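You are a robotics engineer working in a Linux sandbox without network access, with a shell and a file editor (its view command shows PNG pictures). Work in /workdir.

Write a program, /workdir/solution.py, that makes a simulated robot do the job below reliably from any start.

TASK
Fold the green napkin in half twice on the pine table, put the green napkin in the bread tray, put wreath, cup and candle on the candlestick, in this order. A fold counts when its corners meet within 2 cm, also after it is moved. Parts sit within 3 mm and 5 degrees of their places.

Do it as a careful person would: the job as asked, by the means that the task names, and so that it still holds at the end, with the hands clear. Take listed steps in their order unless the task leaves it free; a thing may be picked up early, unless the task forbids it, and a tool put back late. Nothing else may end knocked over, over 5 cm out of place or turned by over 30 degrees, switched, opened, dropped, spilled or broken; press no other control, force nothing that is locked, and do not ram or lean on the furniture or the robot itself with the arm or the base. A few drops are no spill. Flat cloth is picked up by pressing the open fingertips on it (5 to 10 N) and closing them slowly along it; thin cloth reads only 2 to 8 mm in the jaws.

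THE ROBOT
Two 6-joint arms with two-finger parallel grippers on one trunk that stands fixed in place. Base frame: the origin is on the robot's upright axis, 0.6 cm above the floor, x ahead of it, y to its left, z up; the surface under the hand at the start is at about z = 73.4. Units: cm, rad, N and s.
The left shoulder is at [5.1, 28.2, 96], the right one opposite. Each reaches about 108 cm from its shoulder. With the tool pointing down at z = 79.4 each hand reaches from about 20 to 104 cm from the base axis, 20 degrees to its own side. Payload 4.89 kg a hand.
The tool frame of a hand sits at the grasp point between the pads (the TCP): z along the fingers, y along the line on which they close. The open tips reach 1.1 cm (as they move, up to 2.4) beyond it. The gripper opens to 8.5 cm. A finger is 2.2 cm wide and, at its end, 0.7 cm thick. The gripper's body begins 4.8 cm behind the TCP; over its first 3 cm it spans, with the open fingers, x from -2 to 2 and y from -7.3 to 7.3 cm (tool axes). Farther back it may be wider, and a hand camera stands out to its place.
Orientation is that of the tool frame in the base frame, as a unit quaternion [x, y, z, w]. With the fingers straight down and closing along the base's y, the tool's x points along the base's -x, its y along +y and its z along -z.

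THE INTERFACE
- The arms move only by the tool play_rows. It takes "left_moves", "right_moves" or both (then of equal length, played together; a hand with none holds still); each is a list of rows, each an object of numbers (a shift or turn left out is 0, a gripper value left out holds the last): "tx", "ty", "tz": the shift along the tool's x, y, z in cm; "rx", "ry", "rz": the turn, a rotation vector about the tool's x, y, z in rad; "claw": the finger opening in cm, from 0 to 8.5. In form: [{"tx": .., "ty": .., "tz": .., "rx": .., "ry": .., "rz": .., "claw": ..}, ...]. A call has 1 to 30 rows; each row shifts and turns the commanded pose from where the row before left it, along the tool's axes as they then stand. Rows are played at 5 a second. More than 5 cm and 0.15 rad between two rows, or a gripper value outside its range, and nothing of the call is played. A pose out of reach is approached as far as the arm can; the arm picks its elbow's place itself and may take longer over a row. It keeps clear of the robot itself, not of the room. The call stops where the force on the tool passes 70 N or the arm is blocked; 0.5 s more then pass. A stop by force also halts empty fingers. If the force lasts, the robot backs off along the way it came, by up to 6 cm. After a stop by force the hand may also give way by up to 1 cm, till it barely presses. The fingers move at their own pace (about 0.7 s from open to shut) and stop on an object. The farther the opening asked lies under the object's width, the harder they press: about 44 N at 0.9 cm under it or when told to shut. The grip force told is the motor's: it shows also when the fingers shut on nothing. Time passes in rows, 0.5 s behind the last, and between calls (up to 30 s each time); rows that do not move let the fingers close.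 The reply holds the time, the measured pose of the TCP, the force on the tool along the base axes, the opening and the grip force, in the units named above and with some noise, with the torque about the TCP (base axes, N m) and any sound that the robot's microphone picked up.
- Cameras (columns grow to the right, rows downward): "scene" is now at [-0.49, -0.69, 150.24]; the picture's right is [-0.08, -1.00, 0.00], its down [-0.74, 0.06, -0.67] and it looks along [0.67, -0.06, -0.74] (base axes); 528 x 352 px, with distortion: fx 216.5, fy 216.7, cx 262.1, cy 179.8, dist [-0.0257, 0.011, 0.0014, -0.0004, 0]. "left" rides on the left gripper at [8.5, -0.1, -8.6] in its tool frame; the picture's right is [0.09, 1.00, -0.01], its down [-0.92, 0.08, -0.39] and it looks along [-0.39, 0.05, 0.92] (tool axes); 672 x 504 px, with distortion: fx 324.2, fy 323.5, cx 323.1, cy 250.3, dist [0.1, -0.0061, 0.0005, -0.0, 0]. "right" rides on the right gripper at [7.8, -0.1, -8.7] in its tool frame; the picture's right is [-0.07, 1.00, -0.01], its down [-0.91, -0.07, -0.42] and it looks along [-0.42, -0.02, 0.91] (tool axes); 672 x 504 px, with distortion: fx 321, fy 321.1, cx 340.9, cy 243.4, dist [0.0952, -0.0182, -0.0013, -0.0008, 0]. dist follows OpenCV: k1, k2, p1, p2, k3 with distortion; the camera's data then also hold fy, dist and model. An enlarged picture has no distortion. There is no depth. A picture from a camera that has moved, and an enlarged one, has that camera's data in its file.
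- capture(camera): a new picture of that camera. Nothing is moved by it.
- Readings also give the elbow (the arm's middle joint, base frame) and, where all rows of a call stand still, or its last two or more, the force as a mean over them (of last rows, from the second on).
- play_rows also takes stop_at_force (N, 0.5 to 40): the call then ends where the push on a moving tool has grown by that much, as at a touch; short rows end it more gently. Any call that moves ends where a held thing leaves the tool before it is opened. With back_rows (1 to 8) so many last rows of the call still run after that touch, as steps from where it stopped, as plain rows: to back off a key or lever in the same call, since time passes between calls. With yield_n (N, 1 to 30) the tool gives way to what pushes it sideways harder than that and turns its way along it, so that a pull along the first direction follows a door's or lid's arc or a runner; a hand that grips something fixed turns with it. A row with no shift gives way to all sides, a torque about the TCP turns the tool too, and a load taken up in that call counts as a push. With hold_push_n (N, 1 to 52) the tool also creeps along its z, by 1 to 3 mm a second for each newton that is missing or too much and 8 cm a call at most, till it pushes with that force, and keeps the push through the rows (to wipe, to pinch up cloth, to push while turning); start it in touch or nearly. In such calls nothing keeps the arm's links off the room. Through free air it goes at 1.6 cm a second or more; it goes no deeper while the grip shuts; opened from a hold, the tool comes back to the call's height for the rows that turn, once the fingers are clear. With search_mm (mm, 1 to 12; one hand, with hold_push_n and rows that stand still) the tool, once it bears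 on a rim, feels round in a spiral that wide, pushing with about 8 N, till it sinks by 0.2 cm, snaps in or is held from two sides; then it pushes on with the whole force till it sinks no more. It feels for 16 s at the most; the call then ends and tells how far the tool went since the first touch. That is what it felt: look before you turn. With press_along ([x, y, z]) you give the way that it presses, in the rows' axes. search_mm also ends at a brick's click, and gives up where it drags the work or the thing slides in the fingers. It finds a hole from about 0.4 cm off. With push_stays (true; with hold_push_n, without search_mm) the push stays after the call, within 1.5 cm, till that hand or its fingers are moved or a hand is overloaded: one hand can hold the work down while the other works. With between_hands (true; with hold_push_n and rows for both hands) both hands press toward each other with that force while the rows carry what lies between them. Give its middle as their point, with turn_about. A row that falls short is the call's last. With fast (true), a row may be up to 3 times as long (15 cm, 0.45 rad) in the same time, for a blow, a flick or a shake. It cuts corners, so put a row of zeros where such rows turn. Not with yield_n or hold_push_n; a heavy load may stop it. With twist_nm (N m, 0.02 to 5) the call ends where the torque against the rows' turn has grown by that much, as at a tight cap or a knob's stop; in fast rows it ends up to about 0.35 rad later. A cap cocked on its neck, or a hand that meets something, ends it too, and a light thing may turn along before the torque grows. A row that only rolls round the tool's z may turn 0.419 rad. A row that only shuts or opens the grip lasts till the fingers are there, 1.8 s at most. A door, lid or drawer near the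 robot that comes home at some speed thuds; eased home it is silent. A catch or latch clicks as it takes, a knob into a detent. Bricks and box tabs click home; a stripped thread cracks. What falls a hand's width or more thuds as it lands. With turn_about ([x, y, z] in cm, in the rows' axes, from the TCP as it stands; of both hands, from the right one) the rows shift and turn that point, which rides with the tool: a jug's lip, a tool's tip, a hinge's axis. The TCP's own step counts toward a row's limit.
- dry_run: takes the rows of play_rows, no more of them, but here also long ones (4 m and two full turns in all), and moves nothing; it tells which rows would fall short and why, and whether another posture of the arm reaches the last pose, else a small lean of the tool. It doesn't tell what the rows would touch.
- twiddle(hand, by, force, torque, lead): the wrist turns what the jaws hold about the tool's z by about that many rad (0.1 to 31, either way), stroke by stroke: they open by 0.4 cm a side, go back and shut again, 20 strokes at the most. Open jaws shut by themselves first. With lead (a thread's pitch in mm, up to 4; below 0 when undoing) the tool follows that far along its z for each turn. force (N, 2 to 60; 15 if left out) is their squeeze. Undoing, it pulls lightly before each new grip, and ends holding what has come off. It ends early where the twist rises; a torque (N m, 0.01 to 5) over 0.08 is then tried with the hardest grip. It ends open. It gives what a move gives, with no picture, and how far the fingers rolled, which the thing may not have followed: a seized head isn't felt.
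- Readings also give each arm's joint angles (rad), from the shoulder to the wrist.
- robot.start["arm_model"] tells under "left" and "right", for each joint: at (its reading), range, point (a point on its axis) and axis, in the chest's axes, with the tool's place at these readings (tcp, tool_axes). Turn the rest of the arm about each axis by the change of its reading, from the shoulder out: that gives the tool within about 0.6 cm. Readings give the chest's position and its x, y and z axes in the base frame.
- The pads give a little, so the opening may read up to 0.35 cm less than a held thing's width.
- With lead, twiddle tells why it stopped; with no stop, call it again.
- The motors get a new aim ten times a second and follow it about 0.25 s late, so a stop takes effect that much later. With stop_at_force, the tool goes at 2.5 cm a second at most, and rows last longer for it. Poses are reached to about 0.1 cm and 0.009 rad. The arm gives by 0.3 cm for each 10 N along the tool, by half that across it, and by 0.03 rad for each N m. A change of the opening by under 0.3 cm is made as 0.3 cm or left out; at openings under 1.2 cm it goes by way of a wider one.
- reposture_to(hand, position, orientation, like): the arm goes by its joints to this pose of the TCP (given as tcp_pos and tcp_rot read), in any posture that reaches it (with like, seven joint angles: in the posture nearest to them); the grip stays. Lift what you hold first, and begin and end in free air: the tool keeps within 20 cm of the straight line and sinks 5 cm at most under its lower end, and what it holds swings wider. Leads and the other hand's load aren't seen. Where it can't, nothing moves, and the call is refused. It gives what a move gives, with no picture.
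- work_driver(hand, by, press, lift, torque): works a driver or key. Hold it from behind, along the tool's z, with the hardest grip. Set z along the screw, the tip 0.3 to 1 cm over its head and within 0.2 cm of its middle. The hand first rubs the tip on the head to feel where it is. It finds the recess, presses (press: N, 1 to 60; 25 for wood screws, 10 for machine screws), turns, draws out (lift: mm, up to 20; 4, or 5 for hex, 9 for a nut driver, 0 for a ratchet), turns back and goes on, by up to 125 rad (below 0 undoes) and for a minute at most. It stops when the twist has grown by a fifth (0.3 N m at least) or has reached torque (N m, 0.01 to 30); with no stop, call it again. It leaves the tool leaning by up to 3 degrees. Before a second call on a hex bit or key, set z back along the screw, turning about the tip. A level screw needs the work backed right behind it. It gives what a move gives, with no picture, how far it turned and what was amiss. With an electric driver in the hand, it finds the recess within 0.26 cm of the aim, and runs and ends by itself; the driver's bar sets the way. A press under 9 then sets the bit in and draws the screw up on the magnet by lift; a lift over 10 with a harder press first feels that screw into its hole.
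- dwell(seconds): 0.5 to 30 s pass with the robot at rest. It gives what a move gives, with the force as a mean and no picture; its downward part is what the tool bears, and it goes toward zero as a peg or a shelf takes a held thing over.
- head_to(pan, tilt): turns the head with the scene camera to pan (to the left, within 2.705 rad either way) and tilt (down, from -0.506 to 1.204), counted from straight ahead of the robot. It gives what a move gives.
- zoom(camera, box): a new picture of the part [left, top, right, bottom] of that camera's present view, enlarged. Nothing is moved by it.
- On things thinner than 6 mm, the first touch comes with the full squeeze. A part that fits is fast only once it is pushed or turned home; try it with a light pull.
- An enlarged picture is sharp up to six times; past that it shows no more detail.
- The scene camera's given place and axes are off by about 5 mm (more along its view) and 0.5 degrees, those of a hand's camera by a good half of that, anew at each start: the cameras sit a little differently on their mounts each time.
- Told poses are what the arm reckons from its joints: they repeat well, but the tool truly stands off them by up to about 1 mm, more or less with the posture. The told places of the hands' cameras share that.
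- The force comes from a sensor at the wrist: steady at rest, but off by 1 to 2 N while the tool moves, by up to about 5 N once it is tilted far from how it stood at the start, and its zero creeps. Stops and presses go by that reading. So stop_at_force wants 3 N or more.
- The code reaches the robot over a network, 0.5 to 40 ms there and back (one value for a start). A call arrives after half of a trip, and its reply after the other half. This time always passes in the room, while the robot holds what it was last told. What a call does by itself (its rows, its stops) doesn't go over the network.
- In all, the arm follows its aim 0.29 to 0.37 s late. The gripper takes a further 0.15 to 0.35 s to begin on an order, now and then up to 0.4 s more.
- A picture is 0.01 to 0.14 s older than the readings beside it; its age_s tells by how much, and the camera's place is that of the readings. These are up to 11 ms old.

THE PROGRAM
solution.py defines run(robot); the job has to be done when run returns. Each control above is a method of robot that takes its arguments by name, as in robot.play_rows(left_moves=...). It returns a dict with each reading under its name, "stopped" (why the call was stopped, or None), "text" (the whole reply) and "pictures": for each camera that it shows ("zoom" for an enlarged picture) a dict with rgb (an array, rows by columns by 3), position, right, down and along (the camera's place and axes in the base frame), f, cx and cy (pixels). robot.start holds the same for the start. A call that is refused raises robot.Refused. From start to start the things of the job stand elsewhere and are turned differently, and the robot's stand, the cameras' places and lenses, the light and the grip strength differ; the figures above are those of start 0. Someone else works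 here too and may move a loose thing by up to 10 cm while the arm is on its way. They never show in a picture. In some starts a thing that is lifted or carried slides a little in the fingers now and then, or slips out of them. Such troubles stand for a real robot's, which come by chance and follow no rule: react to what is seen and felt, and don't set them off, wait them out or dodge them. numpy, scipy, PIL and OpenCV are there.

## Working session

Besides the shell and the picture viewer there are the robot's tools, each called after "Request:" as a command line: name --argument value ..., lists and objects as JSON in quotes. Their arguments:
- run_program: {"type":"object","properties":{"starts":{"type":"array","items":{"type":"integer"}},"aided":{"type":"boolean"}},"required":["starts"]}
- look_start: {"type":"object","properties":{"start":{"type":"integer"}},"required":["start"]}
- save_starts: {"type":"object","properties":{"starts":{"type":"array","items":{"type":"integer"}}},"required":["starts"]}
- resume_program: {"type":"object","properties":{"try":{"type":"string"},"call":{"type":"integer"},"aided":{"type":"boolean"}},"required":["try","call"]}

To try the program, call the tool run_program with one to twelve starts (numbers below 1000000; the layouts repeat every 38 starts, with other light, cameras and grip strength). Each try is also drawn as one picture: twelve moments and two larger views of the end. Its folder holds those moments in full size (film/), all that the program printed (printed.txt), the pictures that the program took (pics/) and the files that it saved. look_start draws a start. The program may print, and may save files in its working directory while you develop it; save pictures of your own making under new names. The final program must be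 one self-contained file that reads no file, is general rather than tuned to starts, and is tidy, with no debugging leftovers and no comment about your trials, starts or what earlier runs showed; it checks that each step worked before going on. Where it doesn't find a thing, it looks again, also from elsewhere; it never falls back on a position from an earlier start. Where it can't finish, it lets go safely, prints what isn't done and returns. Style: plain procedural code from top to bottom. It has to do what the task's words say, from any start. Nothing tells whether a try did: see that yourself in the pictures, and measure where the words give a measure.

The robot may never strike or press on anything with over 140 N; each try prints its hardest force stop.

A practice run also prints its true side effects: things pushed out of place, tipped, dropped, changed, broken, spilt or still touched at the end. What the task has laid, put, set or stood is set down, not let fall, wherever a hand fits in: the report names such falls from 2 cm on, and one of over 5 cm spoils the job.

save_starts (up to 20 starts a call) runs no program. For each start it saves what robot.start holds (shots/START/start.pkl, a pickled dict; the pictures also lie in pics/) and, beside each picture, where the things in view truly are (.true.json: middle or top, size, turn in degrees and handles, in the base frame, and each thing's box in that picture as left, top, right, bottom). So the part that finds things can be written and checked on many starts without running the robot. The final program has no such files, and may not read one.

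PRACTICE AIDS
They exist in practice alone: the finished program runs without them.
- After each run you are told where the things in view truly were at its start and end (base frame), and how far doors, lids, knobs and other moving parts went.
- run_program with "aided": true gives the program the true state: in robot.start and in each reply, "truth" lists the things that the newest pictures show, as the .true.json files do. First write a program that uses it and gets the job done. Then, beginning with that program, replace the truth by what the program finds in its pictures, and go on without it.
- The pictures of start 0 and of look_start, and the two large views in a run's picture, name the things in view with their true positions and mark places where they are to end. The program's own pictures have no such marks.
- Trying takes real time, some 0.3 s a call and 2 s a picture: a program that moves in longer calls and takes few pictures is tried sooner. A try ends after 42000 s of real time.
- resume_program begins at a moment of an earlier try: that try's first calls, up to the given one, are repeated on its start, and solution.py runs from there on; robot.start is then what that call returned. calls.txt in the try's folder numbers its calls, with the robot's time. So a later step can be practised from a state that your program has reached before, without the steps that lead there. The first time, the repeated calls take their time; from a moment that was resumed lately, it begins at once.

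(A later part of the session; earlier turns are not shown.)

```bash
cd /workdir/dev; cat src/20_pictures.py src/25_things.py src/30_survey.py
```

```text
# ---------------------------------------------------------------- pictures

def camera_pose(job, picture):
    """A picture's viewpoint and axes (right, down, along) in the table frame, with the mount's error taken out."""
    axes = np.column_stack([picture["right"], picture["down"], picture["along"]])
    error, mount = job.mount_error[picture["camera"]], picture["mount"]
    place = picture["position"] + mount @ error[:3]
    axes = Rotation.from_rotvec(mount @ error[3:]).as_matrix() @ axes
    return (place - job.origin) @ job.axes, job.axes.T @ axes


def project(job, picture, points):
    """Pixel columns and rows of points in the table frame; far outside for points out of view."""
    place, axes = camera_pose(job, picture)
    seen = (points - place) @ axes
    depth = np.maximum(seen[..., 2], 1e-3)
    x, y = np.clip(seen[..., 0] / depth, -1.7, 1.7), np.clip(seen[..., 1] / depth, -1.7, 1.7)
    k1, k2, p1, p2, k3 = picture.get("dist", np.zeros(5))
    r2 = x * x + y * y
    gain = 1 + r2 * (k1 + r2 * (k2 + r2 * k3))
    x, y = x * gain + 2 * p1 * x * y + p2 * (r2 + 2 * x * x), y * gain + 2 * p2 * x * y + p1 * (r2 + 2 * y * y)
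    return picture["cx"] + picture["f"] * x, picture["cy"] + picture.get("fy", picture["f"]) * y


def colours(job, picture, points):
    """The colours at a two-dimensional array of points; NaN outside the picture."""
    u, v = project(job, picture, points)
    rgb = picture["rgb"] * job.gains[picture["camera"]]
    return cv2.remap(*map(np.float32, (rgb, u, v)), cv2.INTER_LINEAR, borderValue=(np.nan,) * 3)


def look(job, camera, points=None):
    """A new picture, enlarged on the given points if there are any."""
    whole = job.robot.capture(camera=camera)["pictures"][camera]
    extra = {"camera": camera, "mount": np.column_stack([whole["right"], whole["down"], whole["along"]])}
    whole = {**whole, **extra}
    if points is None:
        return whole
    u, v = project(job, whole, points)
    size = np.array(whole["rgb"].shape[1::-1])
    low, high = np.array([u.min(), v.min()]), np.array([u.max(), v.max()])
    margin = np.maximum(size / 6 - (high - low), 2) / 2
    box = np.clip([low - margin, high + margin], 0, size).astype(int).ravel()
    if min(box[2:] - box[:2]) < 16:
        return whole
    return {**job.robot.zoom(camera=camera, box=box.tolist())["pictures"]["zoom"], **extra}


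def circle(centre, radius, count=24):
    return centre + radius * along(np.arange(count) * 2 * np.pi / count)


def grid(centre, half, pitch):
    """A level square of points round a centre. The first index runs along x."""
    steps = np.arange(-half, half + pitch / 2, pitch)
    x, y = np.meshgrid(steps, steps, indexing="ij")
    return centre + np.stack([x, y, 0 * x], axis=-1)


def profiles(start, end, offsets, count=40):
    """Rows of points across a line. Positive offsets lie to its right."""
    return np.linspace(start, end, count)[:, None] + offsets[:, None] * along(heading_of(end - start) - np.pi / 2)


def is_green(rgb):
    return rgb[..., 1] > 1.06 * np.maximum(rgb[..., 0], rgb[..., 2]) + 3


def is_wood(rgb):
    return (rgb[..., 0] > 0.98 * rgb[..., 1]) & (rgb[..., 0] > 1.25 * rgb[..., 2] + 4)


def rectangle(centre, heading, length, width):
    """Corners in anticlockwise order. For heading 0: near left, near right, far right, far left."""
    return centre + np.array([[-1, 1, 0], [-1, -1, 0], [1, -1, 0], [1, 1, 0]]) * [length / 2, width / 2, 0] @ turn_z(heading).T


def box_round(points, margin):
    centre, size, degrees = cv2.minAreaRect(points[:, :2].astype(np.float32))
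    return rectangle(at_height(centre, points[0, 2]), np.radians(degrees), *np.add(size, 2 * margin))


def side_lengths(corners):
    return np.linalg.norm(np.roll(corners, -1, axis=0) - corners, axis=1)


def sides(corners):
    return list(zip(corners, np.roll(corners, -1, axis=0)))


def right_of(points, start, end):
    """How far points lie to the right of a line, which is outside for the sides of an outline."""
    return (points - start) @ along(heading_of(end - start) - np.pi / 2)


def outside(points, corners):
    return np.max([right_of(points, *side) for side in sides(corners)], axis=0)


# ---------------------------------------------------------------- finding things

def table_map(job, picture, z):
    """A picture redrawn as seen from straight above, and sorted by colour against the table top's own."""
    points = grid(at_height(job.middle, z), 70, PITCH)
    rgb = cv2.GaussianBlur(colours(job, picture, points), (3, 3), 0)
    tints = np.log(rgb + 8) @ np.array([[1, -1, 0], [0, 1, -1], [0, 1, 0]]).T
    wood = tints[is_wood(rgb) & np.all(np.abs(points - job.middle)[..., :2] < [24, 42], axis=-1)]
    usual = np.median(wood[wood[:, 2] >= np.median(wood[:, 2])], axis=0) if len(wood) else np.nan
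    redder, yellower, lighter = np.moveaxis(tints - usual, -1, 0)
    bare = (np.abs(redder) < 0.1) & (np.abs(yellower) < 0.12) & (lighter > -0.45)
    return points, rgb, {
        "cloth": ndimage.binary_closing(is_green(rgb), np.ones((15, 15))) & ~bare,   # with its pale stripes
        "leaf": (redder < -0.26) & (yellower > -0.25),
        "grey": (redder < -0.04) & (redder + yellower < -0.15) & ~is_green(rgb),
        "brass": (redder > -0.15) & (yellower > -0.05),
        "red": (redder > 0.22) & (redder > yellower + 0.15),
        "dark": (lighter < -0.62) & ~is_green(rgb) & (points[..., 0] > 0),
        "bare": bare,
    }


def in_work_area(job, points):
    return np.all(np.abs(points - job.middle)[..., :2] < [40, 55], axis=-1)


def find_patch(job, picture, colour, width, length, z):
    """The rectangle round the patch of this colour that comes closest to the given size, or None."""
    points, _, masks = table_map(job, picture, z)
    rim = min(0.3 * width, 6.0)
    closed = cv2.morphologyEx(masks[colour].astype(np.uint8), cv2.MORPH_CLOSE, np.ones([1 + 2 * round(rim / 2)] * 2))
    cores, count = ndimage.label(ndimage.distance_transform_edt(ndimage.binary_fill_holes(closed)) * PITCH > rim)
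    best, least = None, 0.5
    for label in range(1, count + 1):
        corners = box_round(points[cores == label], rim)
        misfit = np.abs(np.log(np.sort(side_lengths(corners)[:2]) / [width, length])).sum()
        if misfit < least and in_work_area(job, corners.mean(axis=0)):
            best, least = corners, misfit
    return best


def roundness(rgb, radii, pitch):
    """For each radius and each place on a map, how well edges follow all quarters of that circle (at most 1)."""
    slopes = np.gradient(cv2.GaussianBlur(np.log(rgb + 15), (0, 0), 0.8), axis=(0, 1))
    edges = np.nan_to_num(((slopes[0] + 1j * slopes[1]) ** 2).sum(axis=2))
    edges /= np.abs(edges) + 0.002
    offsets = np.round(grid(np.zeros(3), int(max(radii) / pitch) + 3, 1)) @ [1, 1j, 0]
    scores = []
    for radius in radii:
        arc = np.exp(-(np.abs(offsets) - radius / pitch) ** 2) * (offsets.real > 0) * (offsets.imag >= 0)
        quarters = [np.rot90(arc / arc.sum(), k) * np.exp(-2j * np.angle(offsets)) for k in range(4)]
        scores.append(np.min([fftconvolve(edges, quarter, "same").real for quarter in quarters], axis=0))
    return np.array(scores)


def find_round_thing(job, picture, thing):
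    """Roughly where a round thing stands on the table beside the napkin, or None."""
    points, rgb, masks = table_map(job, picture, thing.height)
    wreathed = thing is STICK and job.wreathed
    distance = np.linalg.norm(grid(np.zeros(3), 5, PITCH), axis=-1)
    band = (distance >= thing.band[0]) & (distance <= thing.band[1])
    score = roundness(rgb, thing.radius * np.array([0.93, 1, 1.07]), PITCH).max(axis=0)
    score *= fftconvolve(masks["leaf" if wreathed else thing.colour], band / band.sum(), "same")
    score *= in_work_area(job, points) & (outside(points, job.napkin) > 1)
    if thing is not STICK:
        score *= np.linalg.norm((points - job.socket)[..., :2], axis=-1) > 3
    return points.reshape(-1, 3)[score.argmax()] if score.max() > (0.13 if wreathed else 0.3) else None


def concentricity(job, picture, centre, rims):
    """How well the edges along spokes from a centre fall on the same radii."""
    spokes = circle(0, 1, 120)[:, None] * np.arange(*rims, 0.02)[:, None]
    rgb = ndimage.gaussian_filter1d(np.log(colours(job, picture, centre + spokes) + 15), 0.8, axis=1)
    edges = np.nan_to_num((np.gradient(rgb, axis=1) ** 2).sum(axis=2))
    return ((edges / (edges + 0.0005)).mean(axis=0) ** 3).sum()


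def find_circles(job, picture, guess, rims, spread):
    """The common middle of level circles near a guess and the radius of the clearest, or None."""
    pitch = 0.025 + 0.006 * rims[1]
    points, radii = grid(guess, rims[1] + spread + 0.2, pitch), np.arange(*rims, pitch)
    score = np.maximum(roundness(colours(job, picture, points), radii, pitch) - 0.3, 0)
    score *= np.linalg.norm(points - guess, axis=-1) < spread
    row, column = np.unravel_index((score ** 2).sum(axis=0).argmax(), score.shape[1:])
    job.dbg = score[:, row, column].max() + 0.3  #DBG
    if not score.any():
        return None
    centre = points[row, column]
    for half, step in ((0.3, 0.06), (0.06, 0.02)):
        centre = max(grid(centre, half, step).reshape(-1, 3), key=lambda place: concentricity(job, picture, place, rims))
    return centre, radii[score[:, row, column].argmax()]


def look_for_circles(job, camera, guess, rims, spread):
    return find_circles(job, look(job, camera, circle(guess, rims[1] + spread + 0.5)), guess, rims, spread)


def look_at_table(job):
    return look(job, "scene", rectangle(job.middle, 0, 74, 116))


def look_from_above(job, offset):
    """A hand camera's picture from high above a place this far from the middle of the work area."""
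    hand = "left" if offset[1] >= 0 else "right"
    park(job, [other for other in HANDS if other != hand])
    rise(job, [hand])
    move(job, {hand: (at_height(job.middle[:2] + offset, 33), turn_z(-SIDE[hand] * np.pi / 2) @ DOWN)}, claw=8.5)
    return look(job, hand)


def search(job, name, offsets, finder, *description):
    """Looks for a thing from one viewpoint after another. An offset of None stands for the scene camera."""
    for offset in offsets:
        if offset is None:
            park(job)
        found = finder(job, look_at_table(job) if offset is None else look_from_above(job, offset), *description)
        if found is not None:
            return found
        print("  not seen", name, offset)  #DBG
    raise RuntimeError(f"the {name} was not found")


# ---------------------------------------------------------------- finding the napkin

def hem_points(job, picture, start, end, spread):
    """Points near a line at which green cloth gives way to wood."""
    points = profiles(start, end, np.arange(-spread - 0.4, spread + 1.2, 0.04))[1:-1]
    found = []
    for row, rgb in zip(points, cv2.blur(np.nan_to_num(colours(job, picture, points)), (3, 1))):
        green = np.lib.stride_tricks.sliding_window_view(is_green(rgb), 36)
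        for first in np.flatnonzero(green[:, :8].all(axis=1) & ~green[:, 8] & ~green[:, 14:].any(axis=1))[:1]:
            tint = rgb[first:first + 24] @ [-1, 1, 0]
            if is_wood(rgb[first + 23]):
                found.append(row[first + np.argmin(tint > (tint[0] + tint[-1]) / 2)])
    found, eye = np.reshape(found, (-1, 3)), camera_pose(job, picture)[0]
    return found[eye[2] > 0.55 * np.linalg.norm(found - eye, axis=1)]


def moved(points, pivot, turn, by):
    return pivot + by + (points - pivot) @ turn_z(turn).T


def track_outline(job, corners):
    """Fits an expected outline of the cloth to what all three cameras show. None if it doesn't lie about there."""
    centre = corners.mean(axis=0)
    pictures = [look(job, "scene", centre + 1.3 * (corners - centre)), *(look(job, hand) for hand in HANDS)]

    def outline(values):
        return moved(corners, centre, values[2] / 20, at_height(values, 0)) + np.pad(values[3:].reshape(4, 2), ((0, 0), (0, 1)))

    def misfit(values):
        errors = [np.arcsinh(right_of(points, *side) / 0.2) for points, side in zip(hems, sides(outline(values)))]
        return np.concatenate([values[:3] / 10, values[3:] / 0.25, *errors])

    values = np.zeros(11)
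    for spread in (3, 1.5, 0.7):
        hems = [np.vstack([hem_points(job, picture, *side, spread) for picture in pictures]) for side in sides(outline(values))]
        hems = [points[points[:, 0] > 1] for points in hems]
        values = least_squares(misfit, values).x
    counts = np.reshape([len(points) for points in hems], (2, 2))
    job.dbg = counts.ravel()  #DBG
    return outline(values) if counts.sum(axis=0).min() >= 12 else None


def find_napkin(job):
    """Updates the napkin's outline, and looks for it afresh if it isn't where it was. Its corners keep their order."""
    found = track_outline(job, job.napkin)
    if found is None:
        print("  lost", job.dbg)  #DBG
        shape = job.napkin - job.napkin.mean(axis=0)
        patch = search(job, "napkin", CLOTH_VIEWS, find_patch, "cloth", *np.sort(side_lengths(shape)[:2]), 0.1)
        patch = max((np.roll(patch, k, axis=0) for k in range(4)), key=lambda corners: np.sum(corners * shape))
        turn = heading_of(patch[1] - patch[0]) - heading_of(shape[1] - shape[0])
        found = track_outline(job, moved(shape, 0, turn, patch.mean(axis=0)))
    if found is None:
        raise RuntimeError("the napkin does not lie flat on the table")
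    job.napkin = found


# ---------------------------------------------------------------- survey

def balance_colours(job):
    """Takes out each camera's colour cast, judging by the greenest part of the work area, which is the napkin."""
    for camera in CAMERAS:
        rgb = colours(job, look(job, camera), grid(job.middle, 30, 0.5)).reshape(-1, 3)
        rgb = rgb[np.isfinite(rgb).all(axis=1)] + 1
        greenness = (rgb[:, 1] + 20) / (rgb[:, 0] + 20)
        cloth = np.median(rgb[greenness >= np.percentile(greenness, 80)], axis=0)
        job.gains[camera] = np.clip(NAPKIN_COLOUR * cloth[1] / cloth, 0.78, 1.28)


def calibrate(job, pictures, corners, spread):
    """Finds the errors of the camera mounts that make all pictures agree on the flat napkin's outline."""
    leeway = np.concatenate([np.repeat([0.5, 0.009] if camera == "scene" else [0.3, 0.005], 3) for camera in CAMERAS])
    sightings = []
    for picture in pictures:
        place, axes = camera_pose(job, picture)
        for side, (start, end) in enumerate(sides(corners)):
            sightings.append((picture, side, (hem_points(job, picture, start, end, spread) - place) @ axes))

    def misfit(values):
        job.mount_error = dict(zip(CAMERAS, values[8:].reshape(-1, 6)))
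        outline = sides(corners + np.pad(values[:8].reshape(4, 2), ((0, 0), (0, 1))))
        errors = [values[8:] / leeway]
        for picture, side, rays in sightings:
            place, axes = camera_pose(job, picture)
            rays = rays @ axes.T
            off = right_of(place + rays * (corners[0, 2] - place[2]) / rays[:, 2:], *outline[side])
            errors.append(np.arcsinh(off / 0.2))
        return np.concatenate(errors)

    values = least_squares(misfit, np.zeros(8 + len(leeway)), x_scale=np.concatenate([np.ones(8), leeway])).x
    misfit(values)
    job.dbg = misfit(values)[18:] * 0.2  #DBG
    return corners + np.pad(values[:8].reshape(4, 2), ((0, 0), (0, 1)))


def find_table_edge(job, pictures, corners):
    """A point on the table's near edge and the heading across it: the line that all pictures show in one place."""
    middle = at_height(corners.mean(axis=0), 0)
    offsets = np.arange(15, 50, 0.05)
    best = (0, None, None)
    for heading in np.arange(-0.3, 0.3, 0.003):
        points = profiles(middle - 36 * along(heading - np.pi / 2), middle + 36 * along(heading - np.pi / 2), offsets, 48)
        bare = outside(points, corners)[:, 2:-2] > 0.4
        steps = []
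        for picture in pictures:
            rgb = np.log(colours(job, picture, points) + 10)
            steps.append(np.where(bare, np.minimum(np.abs(rgb[:, 4:] - rgb[:, :-4]).sum(axis=2), 1), np.nan))
        score = np.nansum(steps, axis=(0, 1)) / (np.isfinite(steps).sum(axis=(0, 1)) + 20)
        if score.max() > best[0]:
            best = (score.max(), middle - offsets[2 + np.argmax(score)] * along(heading), heading)
    return best[1:]


def find_open_napkin(job):
    return search(job, "napkin", CLOTH_VIEWS, find_patch, "cloth", NAPKIN_WIDTH, NAPKIN_WIDTH, 0.1)


def measure_napkin(job):
    """Looks at the napkin from all sides and feels its height. Returns its outline and the hands' pictures, or None."""
    centre, pictures = find_open_napkin(job).mean(axis=0), []
    for x, y, z, yaw, roll, lean in [(-6, 18, 24, 0.5, 0, 0), (2, 19, 15, -0.8, -0.5, 0), (-8, 20, 15, -2.5, 0, -0.6),
                                     (-16, 20, 22, -1.57, 0, 0), (-13, 12, 7, -1.57, 0, 0)]:
        move(job, {hand: tips_at(centre + [x, y * side, z], turn_y(lean) @ turn_x(roll * side) @ turn_z(yaw * side) @ DOWN)
                   for hand, side in SIDE.items()}, claw=8.5)
        pictures += [look(job, hand) for hand in HANDS]
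    shift(job, ["left"], -4 * UP, step=1, claw=5)
    touched = shift(job, ["left"], -5.8 * UP, step=0.2, stop_at_force=4)
    height = pose(job, "left")[0][2] - tip_reach(5) - 0.1
    corners = find_open_napkin(job)
    print("  survey", touched is not None, corners.mean(axis=0) - centre, height)  #DBG
    if not touched or np.linalg.norm(corners.mean(axis=0) - centre) > 0.6:
        return None
    job.origin = job.origin + height * UP
    overview = look(job, "scene", circle(centre, 31))
    for spread in (4.5, 3, 1, 0.6):
        corners = calibrate(job, [*pictures, overview], corners, spread)
    print("calib", len(job.dbg), job.dbg.std(), side_lengths(corners), np.array(list(job.gains.values()))[:, ::2])  #DBG
    return (corners, pictures) if np.ptp(side_lengths(corners)) < 2 else None


def survey(job):
    """Calibrates the cameras on the flat napkin and sets up the table frame."""
    job.now = job.robot.head_to(pan=0, tilt=0.85)
    balance_colours(job)
    measured = measure_napkin(job) or measure_napkin(job) or measure_napkin(job)
    if not measured:
        raise RuntimeError("the napkin could not be measured")
    corners, pictures = measured
    point, heading = find_table_edge(job, pictures, corners)
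    origin = (point @ along(heading) - 0.2) * along(heading)
    job.origin, job.axes = job.origin + origin, turn_z(heading)
    corners = (corners - origin) @ job.axes
    job.napkin = np.roll(corners, -np.argmax(corners @ [-1, 1, 0]), axis=0)
    job.middle = np.array([28, job.napkin[:, 1].mean(), 0])
    place, axes = pose(job, "left")
    job.left_camera = (camera_pose(job, look(job, "left"))[0] - place) @ axes
```

```bash
cd /workdir/dev; cat src/60_parts.py src/90_run.py src/dbg.py; cat ed.py ld.py fs.py m3.py logs.sh; ls /workdir /workdir/runs 2>/dev/null | tail -30
```

```text
# ---------------------------------------------------------------- the candlestick

def slanted(heading, lean=SLANT):
    """Tool axes with the fingers pointing down and along a heading, the camera on the upper side."""
    return turn_z(heading) @ turn_y(-lean) @ turn_z(np.pi) @ DOWN


def free_heading(job, place, at_stick=False):
    """A heading from which the slanted left hand can come down on a place."""
    for heading in (0.6, 1.0, 0.35, 1.4, -0.35, -0.6, 1.9, -1.0, -1.5, 2.4):
        poses = [tips_at(at_height(place, z) + along(heading), slanted(heading)) for z in (15, 8, 1)]
        if (at_stick or clear_of_stick(job, poses)) and in_reach(job, {"left": poses}):
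            return heading
    raise RuntimeError("a part is out of the hand's reach")


def camera_over(job, place, z, heading, **options):
    """Puts the left camera straight above a place, with the fingertips at the given height."""
    axes = slanted(heading)
    goal = at_height(place - axes @ job.left_camera, z - axes[2, 2] * tip_reach(0))
    return move(job, {"left": (goal, axes)}, **options)


def locate(job, thing, place=None):
    """Brings the left camera over a round thing. Returns its middle, its radius and the hand's heading."""
    for attempt in range(5):
        if attempt or place is None:
            place = search(job, thing.name, PART_VIEWS[max(attempt - 1, 0):], find_round_thing, thing)
        heading = free_heading(job, place, thing is STICK)
        rise(job, ["left"])
        camera_over(job, place, 13, heading, claw=8.5)
        found = look_for_circles(job, "left", at_height(place, thing.height), thing.rims, 1.5)
        if found:
            check(job, thing.name, found[0], found[1], job.dbg, heading)  #DBG
            return *found, heading
        print("  no circles", thing.name, job.dbg)  #DBG
    raise RuntimeError(f"the {thing.name} was not found")


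def locate_stick(job):
    """Finds the top of the socket. The candlestick is as tall as its foot is wide."""
    place, radius, job.stick_heading = locate(job, STICK, job.socket)
    if not job.wreathed:
        job.socket = at_height(place, 2 * radius - 0.08)
    elif np.linalg.norm((place - job.socket)[:2]) > 0.2:   # the bare foot gave the finer measure
        job.socket = at_height(place, job.socket[2])


def ring_grip(ring, bottom, heading):
    """The tool pose that holds wreath or cup with the middle of its underside at a given place."""
    return tips_at(bottom + ring.grip * UP + 0.7 * along(heading), slanted(heading), ring.width)


def holds(job, width):
    return abs(gap(job, "left") - width) < 0.7


def let_go(job, opening):
    set_claw(job, "left", opening)
    shift(job, ["left"], 1.5 * UP, step=1)
    job.picked_at = None


def put_back(job):
    """Sets down what the left hand still holds where it was picked up."""
    if job.picked_at and gap(job, "left") > 1:
        for place, axes in (pose(job, "left"), job.picked_at):
            move(job, {"left": (at_height(place, CLEAR + 8), axes)}, step=3)
        move(job, {"left": (job.picked_at[0] + 2 * UP, job.picked_at[1])}, step=3)
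        shift(job, ["left"], -2.3 * UP, step=0.3, stop_at_force=4)
        let_go(job, min(gap(job, "left") + 2, 8.5))
    job.picked_at = None


def pick_ring(job, ring):
    place, _, heading = locate(job, ring)
    move(job, {"left": ring_grip(ring, at_height(place, 3), heading)})
    found = look_for_circles(job, "left", place, ring.rims, 1)
    if not found:
        return False
    move(job, {"left": ring_grip(ring, at_height(found[0], 0), heading)}, claw=7, step=0.6, stop_at_force=12)
    set_claw(job, "left", ring.width - 1.2)
    print("  grip", gap(job, "left"), job.now["left_grasp_force"])  #DBG
    job.picked_at = pose(job, "left")
    if not holds(job, ring.width):
        let_go(job, 7.5)
    rise(job, ["left"], step=2)
    return holds(job, ring.width)


def centre_ring(job, ring):
    """Holds the ring right over the socket, and checks through its hole that the socket is still there."""
    move(job, {"left": ring_grip(ring, job.socket + 1.5 * UP, job.stick_heading)}, step=3)
    for _ in range(3):
        picture = look(job, "left", circle(job.socket + 3 * UP, 4))
        rim = find_circles(job, picture, job.socket + (1.5 + ring.height) * UP, ring.rims, 1.2)
        if not holds(job, ring.width) or not rim:
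            return False
        check(job, ring.name, rim[0], job.dbg)  #DBG
        error = at_height(job.socket - rim[0], 0)
        if np.linalg.norm(error) < 0.06:
            break
        shift(job, ["left"], error)
    socket = find_circles(job, picture, job.socket, SOCKET_RIMS, 0.8)
    print("  socket", socket and socket[0] - job.socket, job.dbg)  #DBG
    return bool(socket) and np.linalg.norm(socket[0] - job.socket) < 0.5


def lower_ring(job, ring):
    """Lowers the held ring till it rests, feeling for the way if it catches, and lets go."""
    seated = ring_grip(ring, job.socket * [1, 1, ring.seat], job.stick_heading)[0][2]
    for _ in range(3):
        shift(job, ["left"], (seated - 0.8 - pose(job, "left")[0][2]) * UP, step=0.35, stop_at_force=4)
        place, axes = pose(job, "left")
        print("  above seat", place[2] - seated)  #DBG
        if place[2] < seated + 1.0 or not holds(job, ring.width):
            let_go(job, 7.5)
            return
        play(job, {"left": [{}] * 3}, hold_push_n=8, search_mm=5, press_along=(-UP @ axes).tolist())


def fit_ring(job, ring):
    """One try at taking wreath or cup from the table to its seat."""
    if pick_ring(job, ring) and centre_ring(job, ring):
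        lower_ring(job, ring)
    put_back(job)


def wreath_offset(job):
    """How far the wreath sits off the candlestick's axis, seen from above. None if it isn't on it."""
    centre = job.socket * [1, 1, WREATH.seat] + 0.3 * UP
    points = grid(centre, 6.5, 0.05)
    distance = np.linalg.norm(points - centre, axis=-1)
    leaves = is_green(cv2.GaussianBlur(colours(job, look(job, "left", circle(centre, 7)), points), (3, 3), 0))
    leaves = ndimage.binary_opening(leaves, iterations=2) & (distance < 6) | (distance < 2.3)
    print("  leaves", leaves.sum() * 0.05 ** 2)  #DBG
    return at_height(points[leaves].mean(axis=0) - centre, 0) if leaves.sum() * 0.05 ** 2 > 28 else None


def put_wreath(job):
    nudges = 0
    for _ in range(8):
        locate_stick(job)
        offset = wreath_offset(job)
        if offset is None:
            fit_ring(job, WREATH)
            continue
        job.wreathed = True
        print("  offset", offset); result(job, "wreath")  #DBG
        if np.linalg.norm(offset) < (0.2, 0.24, 0.3)[min(nudges, 2)]:
            return
        move(job, {"left": ring_grip(WREATH, job.socket + offset, job.stick_heading)}, claw=7.5)
        shift(job, ["left"], (WREATH.seat - 1) * job.socket[2] * UP, step=0.5, stop_at_force=8)
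        set_claw(job, "left", WREATH.width - 1.2)
        shift(job, ["left"], 0.6 * UP - offset, step=0.3)
        lower_ring(job, WREATH)
        nudges += 1
    raise RuntimeError("the wreath does not sit in its place")


def cup_is_seated(job):
    """Whether the scene camera finds the cup's rim round the socket at the height of its seat."""
    park(job)
    rim = job.socket * [1, 1, CUP.seat] + CUP.height * UP
    found = look_for_circles(job, "scene", rim, CUP.rims, 1.5)
    print("  cup rim", found and found[0] - rim, job.dbg); result(job, "cup")  #DBG
    return bool(found) and np.linalg.norm(found[0] - rim) < 0.7


def put_cup(job):
    for _ in range(5):
        fit_ring(job, CUP)
        if cup_is_seated(job):
            return
        locate_stick(job)
        if cup_is_seated(job):
            return
    raise RuntimeError("the cup does not sit in its place")


def candle_outline(job, picture, start, end, across):
    """Middles and widths of the red body on cuts along a line, one per millimetre. The width is 0 where there is none."""
    points = np.linspace(start, end, round(np.linalg.norm(end - start) / 0.1))[:, None] + np.arange(-3, 3, 0.03)[:, None] * across
    rgb = cv2.blur(np.nan_to_num(colours(job, picture, points)), (3, 3))
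    redness = rgb @ [1, -2, 1] / (rgb[..., 0] + 20)
    red = redness > max(0.2, (np.percentile(redness, 93) + max(np.percentile(redness, 40), 0)) / 2)
    red = ndimage.binary_closing(ndimage.binary_opening(red, np.ones((3, 9))), np.ones((1, 25)))
    counts = red.sum(axis=1)
    return (points * red[..., None]).sum(axis=1) / np.maximum(counts, 1)[:, None], 0.03 * counts


def find_lying_candle(job, centre, heading):
    """The middle of the candle's blunt foot and the heading from its point to the foot, or None."""
    picture = look(job, "left", circle(centre, 10))
    middles, widths = candle_outline(job, picture, centre - 10 * along(heading), centre + 10 * along(heading), along(heading + np.pi / 2))
    body, shaft = np.flatnonzero(widths > 0.6), middles[np.abs(widths - CANDLE_WIDTH) < 0.4]
    if not 120 < len(body) < 170 or len(shaft) < 80 or body[0] < 3 or body[-1] > len(widths) - 4:
        return None
    heading = heading_of(shaft[-40:].mean(axis=0) - shaft[:40].mean(axis=0))
    if widths[body[:12]].sum() > widths[body[-12:]].sum():
        body, heading = body[::-1], wrap(heading + np.pi)
    return shaft.mean(axis=0) + (middles[body[-1]] - shaft.mean(axis=0)) @ along(heading) * along(heading), heading


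def pick_candle(job):
    """Takes the candle by its middle. Returns its foot and its axis in the tool frame, or None."""
    corners = search(job, "candle", PART_VIEWS, find_patch, "red", 2.3, 13.8, 1.4)
    start, end = sides(corners)[np.argmax(side_lengths(corners))]
    centre, heading = corners.mean(axis=0), heading_of(end - start) % np.pi
    for z in (13, 13, 6):
        for lean in (SLANT, 0.45, 0.2, 0):
            poses = [tips_at(at_height(centre - back * along(heading), height), slanted(heading, lean))
                     for back, height in ((4 * lean, z), (0, 1))]
            if clear_of_stick(job, poses) and in_reach(job, {"left": poses}):
                break
        move(job, {"left": poses[0]}, claw=8.5)
        found = find_lying_candle(job, centre, heading)
        if not found:
            return None
        foot, heading = found
        centre = foot - 7.2 * along(heading)
    check(job, "candle", centre, heading, lean)  #DBG
    set_claw(job, "left", 3.8)
    tips = at_height(centre, 0.7 + 1.1 * np.sin(lean)) + 1.2 * lean * along(heading)
    move(job, {"left": tips_at(tips + 2.5 * UP, slanted(heading, lean))})
    shift(job, ["left"], -2.5 * UP, step=0.4, stop_at_force=6)
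    set_claw(job, "left", 0)
    place, axes = job.picked_at = pose(job, "left")
    print("  grip", gap(job, "left"), job.now["left_grasp_force"], place - tips_at(tips, axes)[0])  #DBG
    if not holds(job, CANDLE_WIDTH):
        let_go(job, min(gap(job, "left") + 2, 8.5))
    rise(job, ["left"], step=2)
    return SimpleNamespace(foot=(foot - place) @ axes, axis=-along(heading) @ axes) if holds(job, CANDLE_WIDTH) else None


def sight_candle(job, picture):
    """The plane through the camera that holds the upright candle's axis, and the heights of its ends. Or None."""
    eye = camera_pose(job, picture)[0]
    across = along(heading_of(job.socket - eye) + np.pi / 2)
    middles, widths = candle_outline(job, picture, job.socket + UP, job.socket + 18 * UP, across)
    full = np.abs(widths - CANDLE_WIDTH) < 0.35
    if full.sum() < 25:
        return None
    shaft = middles[np.abs(widths - np.median(widths[full])) < 0.1]
    slope = (eye[2] - job.socket[2]) / np.linalg.norm((eye - job.socket)[:2])
    heights = middles[widths > 0.6, 2]
    return SimpleNamespace(eye=eye, normal=np.linalg.svd(shaft - eye)[2][2],
                           foot=heights[0] + 0.42 * CANDLE_WIDTH * slope, top=heights[-1])


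def crossing(eyes, normals, z):
    """The point at this height on two planes."""
    return np.linalg.solve([*normals, UP], [normals[0] @ eyes[0], normals[1] @ eyes[1], z])


def measure_candle(job):
    """The upright candle's foot, axis and top height, and the socket if it shows, from two cameras. Or None."""
    column = np.vstack([circle(job.socket - UP, 3), circle(job.socket + 17 * UP, 3)])
    pictures = [look(job, camera, column) for camera in ("left", "scene")]
    views = [sight_candle(job, picture) for picture in pictures]
    if not all(views):
        print("  views", views)  #DBG
        return None
    eyes = [view.eye for view in views]
    foot, above = (crossing(eyes, [view.normal for view in views], views[1].foot + z) for z in (0, 1))
    rims = [find_circles(job, picture, job.socket, SOCKET_RIMS, 0.8) for picture in pictures]
    socket = None
    if all(rims):
        socket = crossing(eyes, [np.cross(rim[0] - eye, UP) for rim, eye in zip(rims, eyes)], job.socket[2])
    print("  candle off", foot - job.socket, np.degrees(above - foot)[:2], views[0].foot - views[1].foot, "top", views[1].top - job.socket[2], "socket", socket is not None and socket - job.socket); result(job, "candle")  #DBG
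    return SimpleNamespace(foot=foot, axis=(above - foot) / np.linalg.norm(above - foot), top=views[1].top, socket=socket)


def line_up_candle(job, held):
    """Turns the candle upright and brings its foot right over the socket."""
    for heading in (-0.9, -0.7, -0.5, -0.3, -0.1):
        axes = turn_z(heading) @ turn_y(np.arcsin(-held.axis[2]) - np.pi / 2) @ DOWN
        if in_reach(job, {"left": [(job.socket + z * UP - axes @ held.foot, axes) for z in (5, -3)]}):
            break
    shift(job, ["left"], 7 * UP, step=3)
    move(job, {"left": (job.socket + 5 * UP - axes @ held.foot, axes)}, step=3)
    for _ in range(5):
        if not holds(job, CANDLE_WIDTH):
            return False
        move(job, {"left": (job.socket + 2.5 * UP - axes @ held.foot, axes)}, step=0.5, stop_at_force=6)
        seen = measure_candle(job)
        if not seen or seen.socket is None:
            return False
        job.socket = seen.socket
        place, axes = pose(job, "left")
        held.foot, held.axis = (seen.foot - place) @ axes, seen.axis @ axes
        error = np.linalg.norm((seen.foot - job.socket)[:2])
        if error < 0.06 and np.linalg.norm(seen.axis[:2]) < 0.02:
            break
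        axes = Rotation.from_rotvec(np.cross(seen.axis, UP)).as_matrix() @ axes
    return error < 0.3


def push_candle_home(job, held):
    """Lowers the candle into the socket, presses it upright to the bottom and lets go."""
    place, axes = pose(job, "left")
    level = job.socket[2] - (axes @ held.foot)[2]   # the tool's height when the foot is at the socket's rim
    shift(job, ["left"], (level - 3.3 - place[2]) * UP, step=0.25, stop_at_force=4)
    for _ in range(4):
        depth = level - pose(job, "left")[0][2]
        print("  depth", depth)  #DBG
        if not holds(job, CANDLE_WIDTH):
            break
        feel = {} if depth > 1.5 else {"search_mm": 2 if depth > 0.4 else 5}
        play(job, {"left": [{}] * 4}, hold_push_n=15, press_along=(-UP @ axes).tolist(), **feel)
        seen = measure_candle(job)
        if seen and np.linalg.norm(seen.axis[:2]) > 0.02:
            shift(job, ["left"], -np.linalg.norm(held.foot) * at_height(seen.axis, 0), step=0.2)
        elif level - pose(job, "left")[0][2] > 1.8:
            break
    print("  depth", level - pose(job, "left")[0][2]); result(job, "candle")  #DBG
    if level - pose(job, "left")[0][2] > 1.8 or not holds(job, CANDLE_WIDTH):
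        let_go(job, 6)
        shift(job, ["left"], 2 * UP - 7 * along(heading_of(axes[:, 2])), step=2, claw=8.5)


def candle_stands(job):
    seen = measure_candle(job)
    return bool(seen) and np.linalg.norm(seen.axis[:2]) < 0.085 and abs(seen.top / job.socket[2] - 2.2) < 0.08


def put_candle(job):
    for _ in range(5):
        held = pick_candle(job)
        if held and line_up_candle(job, held):
            push_candle_home(job, held)
            if not job.picked_at and candle_stands(job):
                return
        put_back(job)
        locate_stick(job)
    raise RuntimeError("the candle does not stand in the socket")


# ---------------------------------------------------------------- the job

def let_go_safely(job):
    """Sets down whatever the hands still hold."""
    put_back(job)
    for hand in HANDS:
        if holds_cloth(job, [hand]):
            shift(job, [hand], (3.5 - pose(job, hand)[0][2]) * UP, step=0.5, stop_at_force=4)
            set_claw(job, hand, 4)


def run(robot):
    job = SimpleNamespace(robot=robot, now=robot.start, origin=np.array([0, 0, 73.8]), axes=np.eye(3),
                          middle=np.array([65.0, 0, 0]), socket=None, wreathed=False, picked_at=None,
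                          gains=dict.fromkeys(CAMERAS, 1.0), mount_error=dict.fromkeys(CAMERAS, np.zeros(6)))
    job.robot = Spy(robot); variant(job)  #DBG
    steps = [("finding the table and the napkin", survey), ("the first fold", fold_first), ("the second fold", fold_second),
             ("napkin in the tray", put_in_tray), ("wreath on the candlestick", put_wreath),
             ("cup on the candlestick", put_cup), ("candle in the candlestick", put_candle)]
    steps = steps[:V.get("steps", 7)]  #DBG
    try:
        while steps:
            steps[0][1](job)
            steps.pop(0)
    except (RuntimeError, robot.Refused) as trouble:
        print(f"Stopped because {trouble}. Not done: {', '.join(name for name, _ in steps)}.")
        print(traceback.format_exc())  #DBG
        let_go_safely(job)
    park(job)


# ---- development aids
import pickle, traceback
def print(*a):
    with open('log.txt', 'a') as f: f.write(' '.join(str(np.round(x, 2).tolist()) if isinstance(x, (np.ndarray, float, np.floating)) else str(x) for x in a) + '\n')
TRUTH = {}
FULL = {'candlestick': 'brass candlestick', 'wreath': 'leaf wreath', 'cup': 'drip cup', 'candle': 'red candle', 'tray': 'bread tray', 'napkin': 'green napkin'}
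def note(r):
    for t in r.get('truth', []): TRUTH[t['name'] + ('_top' if 'top' in t else '')] = t
    return r
class Spy:
    def __init__(s, robot): s.r = robot; s.aided = 'truth' in robot.start; note(robot.start); s.stale = True
    def __getattr__(s, k): return getattr(s.r, k)
    def capture(s, **k): s.stale = False; return note(s.r.capture(**k))
    def play_rows(s, **k): s.stale = True; return s.r.play_rows(**k)
def fresh(job):
    if job.robot.aided and job.robot.stale: job.robot.capture(camera='scene')
    return job.robot.aided
def tc(job, name): return (np.array(TRUTH[FULL[name]]['centre']) - job.origin) @ job.axes
def check(job, name, place, *more):
    print('  t', job.now['time'], name, 'seen off', (place - (tc(job, name) if fresh(job) else 0))[:2], *more)
def result(job, name):
    if fresh(job):
        t = TRUTH[FULL[name]]; s = TRUTH[FULL['candlestick']]
        print('  t', job.now['time'], 'RESULT', name, (tc(job, name) - tc(job, 'candlestick'))[:2], 'bottom/s', round((t['foot_top_z'][0] - s['foot_top_z'][0]) / s['size'][2], 3), 'tilt', t['tilt'], 's', s['size'][2])
def napkin_truth(job, tag, *more):
    if not fresh(job): return print('t', job.now['time'], tag, *more)
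    t = TRUTH['green napkin']; C = (np.array(t['own_corners']) - job.origin) @ job.axes
    if not ORDER: ORDER.extend(int(np.argmin(np.linalg.norm(C - c, axis=1))) for c in job.napkin)
    C = C[ORDER]
    print('t', job.now['time'], tag, ' '.join('%.1f,%.1f' % tuple(c[:2]) for c in C), 'top %.1f' % (t['top_z'] - job.origin[2]), *more)
    return C
_look = look; COUNT = [0]
def look(job, camera, points=None):
    pic = _look(job, camera, points); COUNT[0] += 1
    names = [f.name for f in traceback.extract_stack()[:-1] if not f.name.startswith(('look', '<', 'search'))]
    state = {k: v for k, v in vars(job).items() if k not in ('robot', 'now', 'dbg', 'room')}
    pickle.dump({'pic': pic, 'truth': dict(TRUTH), **state, 'now': {k: v for k, v in job.now.items() if k.startswith(('left_', 'right_', 'time'))}}, open('%03d_%s_%s.pkl' % (COUNT[0], names[-1], camera), 'wb'))
    return pic
_play = play
def play(job, rows, **options):
    why = _play(job, rows, **options)
    if why and 'as was asked' not in why: print('  t', job.now['time'], 'ENDED', why[:80], [l[:200] for l in job.now['text'].split('\n') if 'out of reach' in l], [f.name for f in traceback.extract_stack()[-6:-1]])
    return why
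def fold_truth(job, *more):
    if not fresh(job): return print('t', job.now['time'], 'FOLD', *more)
    t = TRUTH['green napkin']; C = ((np.array(t['own_corners']) - job.origin) @ job.axes)[ORDER]
    print('t', job.now['time'], 'FOLD', ' '.join('%.1f,%.1f,%.1f' % tuple(c) for c in C), '| pairs %.1f %.1f' % (np.linalg.norm(C[0] - C[3]), np.linalg.norm(C[1] - C[2])), 'max %.2f' % np.linalg.norm(C[:, None] - C, axis=2).max(), 'top %.1f' % (t['top_z'] - job.origin[2]), *more)
ORDER = []
V = {}; V1 = {}; V2 = {}
import os
os.chdir('/workdir/dev/src')
def sub(f,a,b,new):
    s=open(f).read(); i=s.index(a); j=s.index(b,i) if b else len(s); open(f,'w').write(s[:i]+new+s[j:])
def rep(f,a,b):
    s=open(f).read(); assert a in s,a; open(f,'w').write(s.replace(a,b))
import pickle,glob,re,time,os,sys
src=''.join(open(f).read() for f in sorted(glob.glob('/workdir/dev/src/[0-9]*.py')))
exec(src)
def load(d,n): return pickle.load(open(f'{d}/{n}.pkl','rb'))
def newjob(origin=(0,0,74),axes=np.eye(3)):
    return SimpleNamespace(origin=np.array(origin,float),axes=axes,mount_error={c:np.zeros(6) for c in ('scene',)+HANDS},middle=np.array([65.,0,0]))
sys.path.insert(0,'/workdir/dev')
import tr
def shot(s):
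    T=tr.truth(s); st=tr.start(s); tb=T['pine table_top']; F=turn_z(np.radians(tb['yaw']+180)); O=np.array(tb['top'])-35*F[:,0]; O-=F[:,1]*(O@F[:,1])
    job=newjob(O,F); job.middle=np.array([30.,0,0]); pics={}
    for c,p in st['pictures'].items(): pics[c]={**p,'camera':c,'mount':np.column_stack([p['right'],p['down'],p['along']])}
    return job,pics,T
def jobof(D):
    job=newjob(D['origin'],D['axes']); job.mount_error=D['mount_error']; job.middle=np.array([30.,0,0]); job.now=D['now']; return job
def tpos(job,T,n): return (np.array(T[n]['centre'])-job.origin)@job.axes if n in T else None
np.set_printoptions(precision=2,suppress=True,linewidth=200)
def sheet(ims,per,name='v.png'):
    ims=[np.nan_to_num(i).clip(0,255).astype(np.uint8) for i in ims]
    while len(ims)%per: ims.append(ims[0]*0)
    cv2.imwrite('/workdir/dev/'+name,np.vstack([np.hstack(ims[i:i+per]) for i in range(0,len(ims),per)])[:,:,::-1])
def state(f):
    D=pickle.load(open(f,'rb')); pic=D.pop('pic'); T=D.pop('truth'); return SimpleNamespace(**D),pic,T
def files(pat): return sorted(glob.glob('/workdir/runs/'+pat))
import sys,glob,re,numpy as np
for d in sorted(glob.glob('/workdir/runs/'+sys.argv[1]+'*')):
    L=open(d+'/log.txt').read().split('\n'); o=[d.split('/')[-1],' '.join(re.findall(r"'aim': (\S+?)[,}]",L[0]))]
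    for l in L:
        if l.startswith('  grip left') or l.startswith('  grip right'): o.append(('\n   ' if 'left' in l else '')+'d%s s%s t%s'%tuple(l.split()[3:6]))
        if 'hem ahead' in l: o.append('m'+l.split()[-1])
        if 'FOLD' in l and '|' in l:
            C=np.array([list(map(float,c.split(','))) for c in l.split()[3:7]]); mx=float(re.search(r'max (\S+)',l)[1])
            f=lambda v:','.join('%.1f'%x for x in v)
            o.append('[%s %s]'%(f(C[0]-C[3]),f(C[1]-C[2])) if mx>20 else '[%s max %.1f]'%(f((C[0]+C[3]-C[1]-C[2])/2),mx))
        if 'Stopped' in l: o.append(l[:70])
    print(*o)
import sys,pickle,cv2,numpy as np,glob,os
W=int(sys.argv[1]); H=W*3//4; ims=[]
for f in [f for n in sys.argv[2:] for f in sorted(glob.glob('/workdir/runs/'+n+'.pkl'))]:
    im=pickle.load(open(f,'rb'))['pic']['rgb']; k=min(W/im.shape[1],H/im.shape[0]); im=cv2.resize(im,None,fx=k,fy=k,interpolation=cv2.INTER_AREA); o=np.zeros((H,W,3),np.uint8); o[:im.shape[0],:im.shape[1]]=im[:H,:W]
    cv2.putText(o,f[14:-4].replace('_start','/'),(5,15),0,0.45,(255,255,0),1); ims.append(o)
per=min(len(ims),max(1,2000//W))
while len(ims)%per: ims.append(ims[0]*0)
cv2.imwrite('/workdir/dev/v.png',np.vstack([np.hstack(ims[i:i+per]) for i in range(0,len(ims),per)])[:,:,::-1])
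for d in $(ls -d /workdir/runs/* | tail -$1); do echo "== $(basename $d)"; grep -v "~" $d/log.txt | grep -E "${2:-.}" | cut -c1-200; done
027_start33
027_start8
029_start0
029_start14
029_start18
029_start22
029_start26
029_start3
029_start7
029_start8
030_start1
030_start11
030_start12
030_start15
030_start17
030_start2
030_start20
030_start24
030_start25
030_start27
030_start6
030_start9
031_start11
031_start14
032_start11
032_start14
033_start11
033_start14
033_start900003
033_start900006
```

```bash
cd /workdir/runs; ls 033_start11 033_start14; cat 033_start11/log.txt 033_start14/log.txt | cut -c1-220; cd ../dev; python3 m3.py 660 '033_start11/*track_outline_scene' '033_start14/*track_outline_scene' '033_start900003/*track_outline_scene'  '033_start11/*measure_napkin_scene' '033_start14/*measure_napkin_scene' '033_start900006/*track_outline_scene'
```

```text
033_start11:
001_balance_colours_scene.pkl
002_balance_colours_left.pkl
003_balance_colours_right.pkl
004_find_open_napkin_scene.pkl
005_measure_napkin_left.pkl
006_measure_napkin_right.pkl
007_measure_napkin_left.pkl
008_measure_napkin_right.pkl
009_measure_napkin_left.pkl
010_measure_napkin_right.pkl
011_measure_napkin_left.pkl
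012_measure_napkin_right.pkl
013_measure_napkin_left.pkl
014_measure_napkin_right.pkl
015_find_open_napkin_scene.pkl
016_measure_napkin_scene.pkl
017_survey_left.pkl
018_free_napkin_scene.pkl
019_free_napkin_left.pkl
020_free_napkin_left.pkl
021_free_napkin_left.pkl
022_free_napkin_left.pkl
023_track_outline_scene.pkl
024_track_outline_left.pkl
025_track_outline_right.pkl
026_free_napkin_scene.pkl
calls.txt
film
film.png
log.txt
pics
printed.txt
solution.py

033_start14:
001_balance_colours_scene.pkl
002_balance_colours_left.pkl
003_balance_colours_right.pkl
004_find_open_napkin_scene.pkl
005_measure_napkin_left.pkl
006_measure_napkin_right.pkl
007_measure_napkin_left.pkl
008_measure_napkin_right.pkl
009_measure_napkin_left.pkl
010_measure_napkin_right.pkl
011_measure_napkin_left.pkl
012_measure_napkin_right.pkl
013_measure_napkin_left.pkl
014_measure_napkin_right.pkl
015_find_open_napkin_scene.pkl
016_measure_napkin_scene.pkl
017_survey_left.pkl
018_free_napkin_scene.pkl
019_free_napkin_left.pkl
020_free_napkin_left.pkl
021_free_napkin_left.pkl
022_free_napkin_left.pkl
023_track_outline_scene.pkl
024_track_outline_left.pkl
025_track_outline_right.pkl
026_free_napkin_scene.pkl
calls.txt
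film
film.png
log.txt
pics
printed.txt
solution.py
variant 11 {} {}
  survey True [0.02, 0.02, 0.0] -0.27
calib 765 0.04 [40.01, 39.96, 39.9, 39.96] [[0.93, 1.03], [0.87, 0.87], [1.04, 1.03]]
  tray gap -1.18
  t 40.3 ENDED out of reach ['left hand out of reach, approached as far as the arm can: row 14 (row 14: joint 3 at its end (1 is at the shoulder); short by 1.9 cm and 0.052 rad)'] ['fold_first', 'free_napkin', 'hover', '
  rim 0.56
t 48.9   pull 7.9,13.3 5.4,-26.6 44.5,-29.2 47.9,10.7 top 0.7 [-1.1, -0.3, 9.1] [-0.3, 4.0, 0.4]
t 50.0   pull 7.9,12.7 6.1,-27.2 44.3,-29.5 47.8,10.6 top 1.0 [-0.6, -1.6, 9.0] [-0.1, 5.3, 0.2]
t 51.1   pull 8.0,12.4 6.3,-27.5 44.0,-29.8 48.0,10.3 top 1.0 [1.5, -3.3, 10.9] [-1.2, 7.1, 0.2]
t 52.2   pull 8.0,12.2 6.5,-27.7 44.0,-30.0 48.0,10.3 top 1.1 [1.1, -3.1, 10.4] [-1.4, 7.4, -0.2]
t 53.3   pull 8.0,12.3 6.4,-27.6 43.9,-29.6 48.0,10.3 top 1.4 [-0.1, -0.4, 10.5] [-0.2, 0.0, 0.1]
t 54.4   pull 8.0,12.3 6.4,-27.6 43.9,-29.6 48.0,10.3 top 1.4 [0.4, 0.0, 10.7] [-0.1, 1.2, 0.2]
t 55.5   pull 8.0,12.3 6.4,-27.6 43.9,-29.6 48.0,10.3 top 1.4 [0.3, -0.7, 10.3] [0.1, 0.9, 0.5]
t 56.5   pull 8.0,12.3 6.4,-27.6 43.9,-29.6 48.0,10.3 top 1.4 [0.0, -0.3, 10.3] [-0.1, 1.4, 0.4]
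  t 59.5 ENDED stopped in row 3 (left hand): the held thing left the tool; the commanded pose i ['left hand out of reach, approached as far as the arm can: row 2 (row 2: joint 3 at its end (1 is at the shoulder); short b
t 63.4 freed 8.0,12.3 6.4,-27.6 43.9,-29.6 48.0,10.3 top 1.0 2.25 [-0.42, -3.8, -0.13]
variant 14 {} {}
  survey True [0.01, -0.01, 0.0] -0.59
calib 789 0.06 [40.02, 40.06, 40.04, 40.14] [[0.91, 1.09], [0.95, 1.02], [0.97, 0.96]]
  tray gap -0.47
  rim 0.61
t 52.0   pull 3.5,24.5 6.0,-15.4 44.2,-14.3 43.5,25.7 top 1.2 [-0.2, -0.6, 9.8] [-0.2, 3.3, -0.2]
t 53.1   pull 3.6,24.4 6.2,-15.5 43.6,-14.9 43.6,25.1 top 1.4 [-0.6, -1.4, 9.6] [-0.1, 5.1, -0.2]
t 54.3   pull 3.8,24.4 6.2,-15.6 43.0,-15.5 43.8,24.6 top 1.6 [-0.3, -3.2, 9.2] [-0.4, 7.1, 0.5]
t 56.0   pull 3.8,24.3 6.2,-15.6 42.7,-15.8 43.8,24.2 top 1.7 [-0.3, -4.0, 9.2] [-0.8, 8.2, 2.1]
t 57.4   pull 4.0,24.3 6.2,-15.6 42.4,-16.3 44.0,23.8 top 1.7 [-0.9, -5.3, 10.9] [0.9, 9.8, 0.6]
t 58.5   pull 4.0,24.3 6.3,-15.7 42.3,-16.4 44.0,23.6 top 1.7 [-0.3, -2.1, 9.9] [-0.9, 1.5, 0.1]
t 59.7   pull 4.0,24.3 6.3,-15.7 42.3,-16.4 44.0,23.6 top 1.8 [-0.3, -2.2, 9.9] [-0.1, 1.9, 0.3]
t 60.9   pull 4.0,24.3 6.3,-15.7 42.3,-16.4 44.0,23.6 top 1.8 [-0.7, -2.3, 10.0] [-1.0, 1.8, 0.1]
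  t 63.8 ENDED stopped in row 3 (left hand): the held thing left the tool; the commanded pose i [] ['free_napkin', 'park', 'rise', 'move', 'follow']
t 66.8 freed 4.1,24.4 6.0,-15.6 42.3,-16.4 44.0,23.6 top 1.7 2.92 [-0.04, -3.51, -0.31]
```

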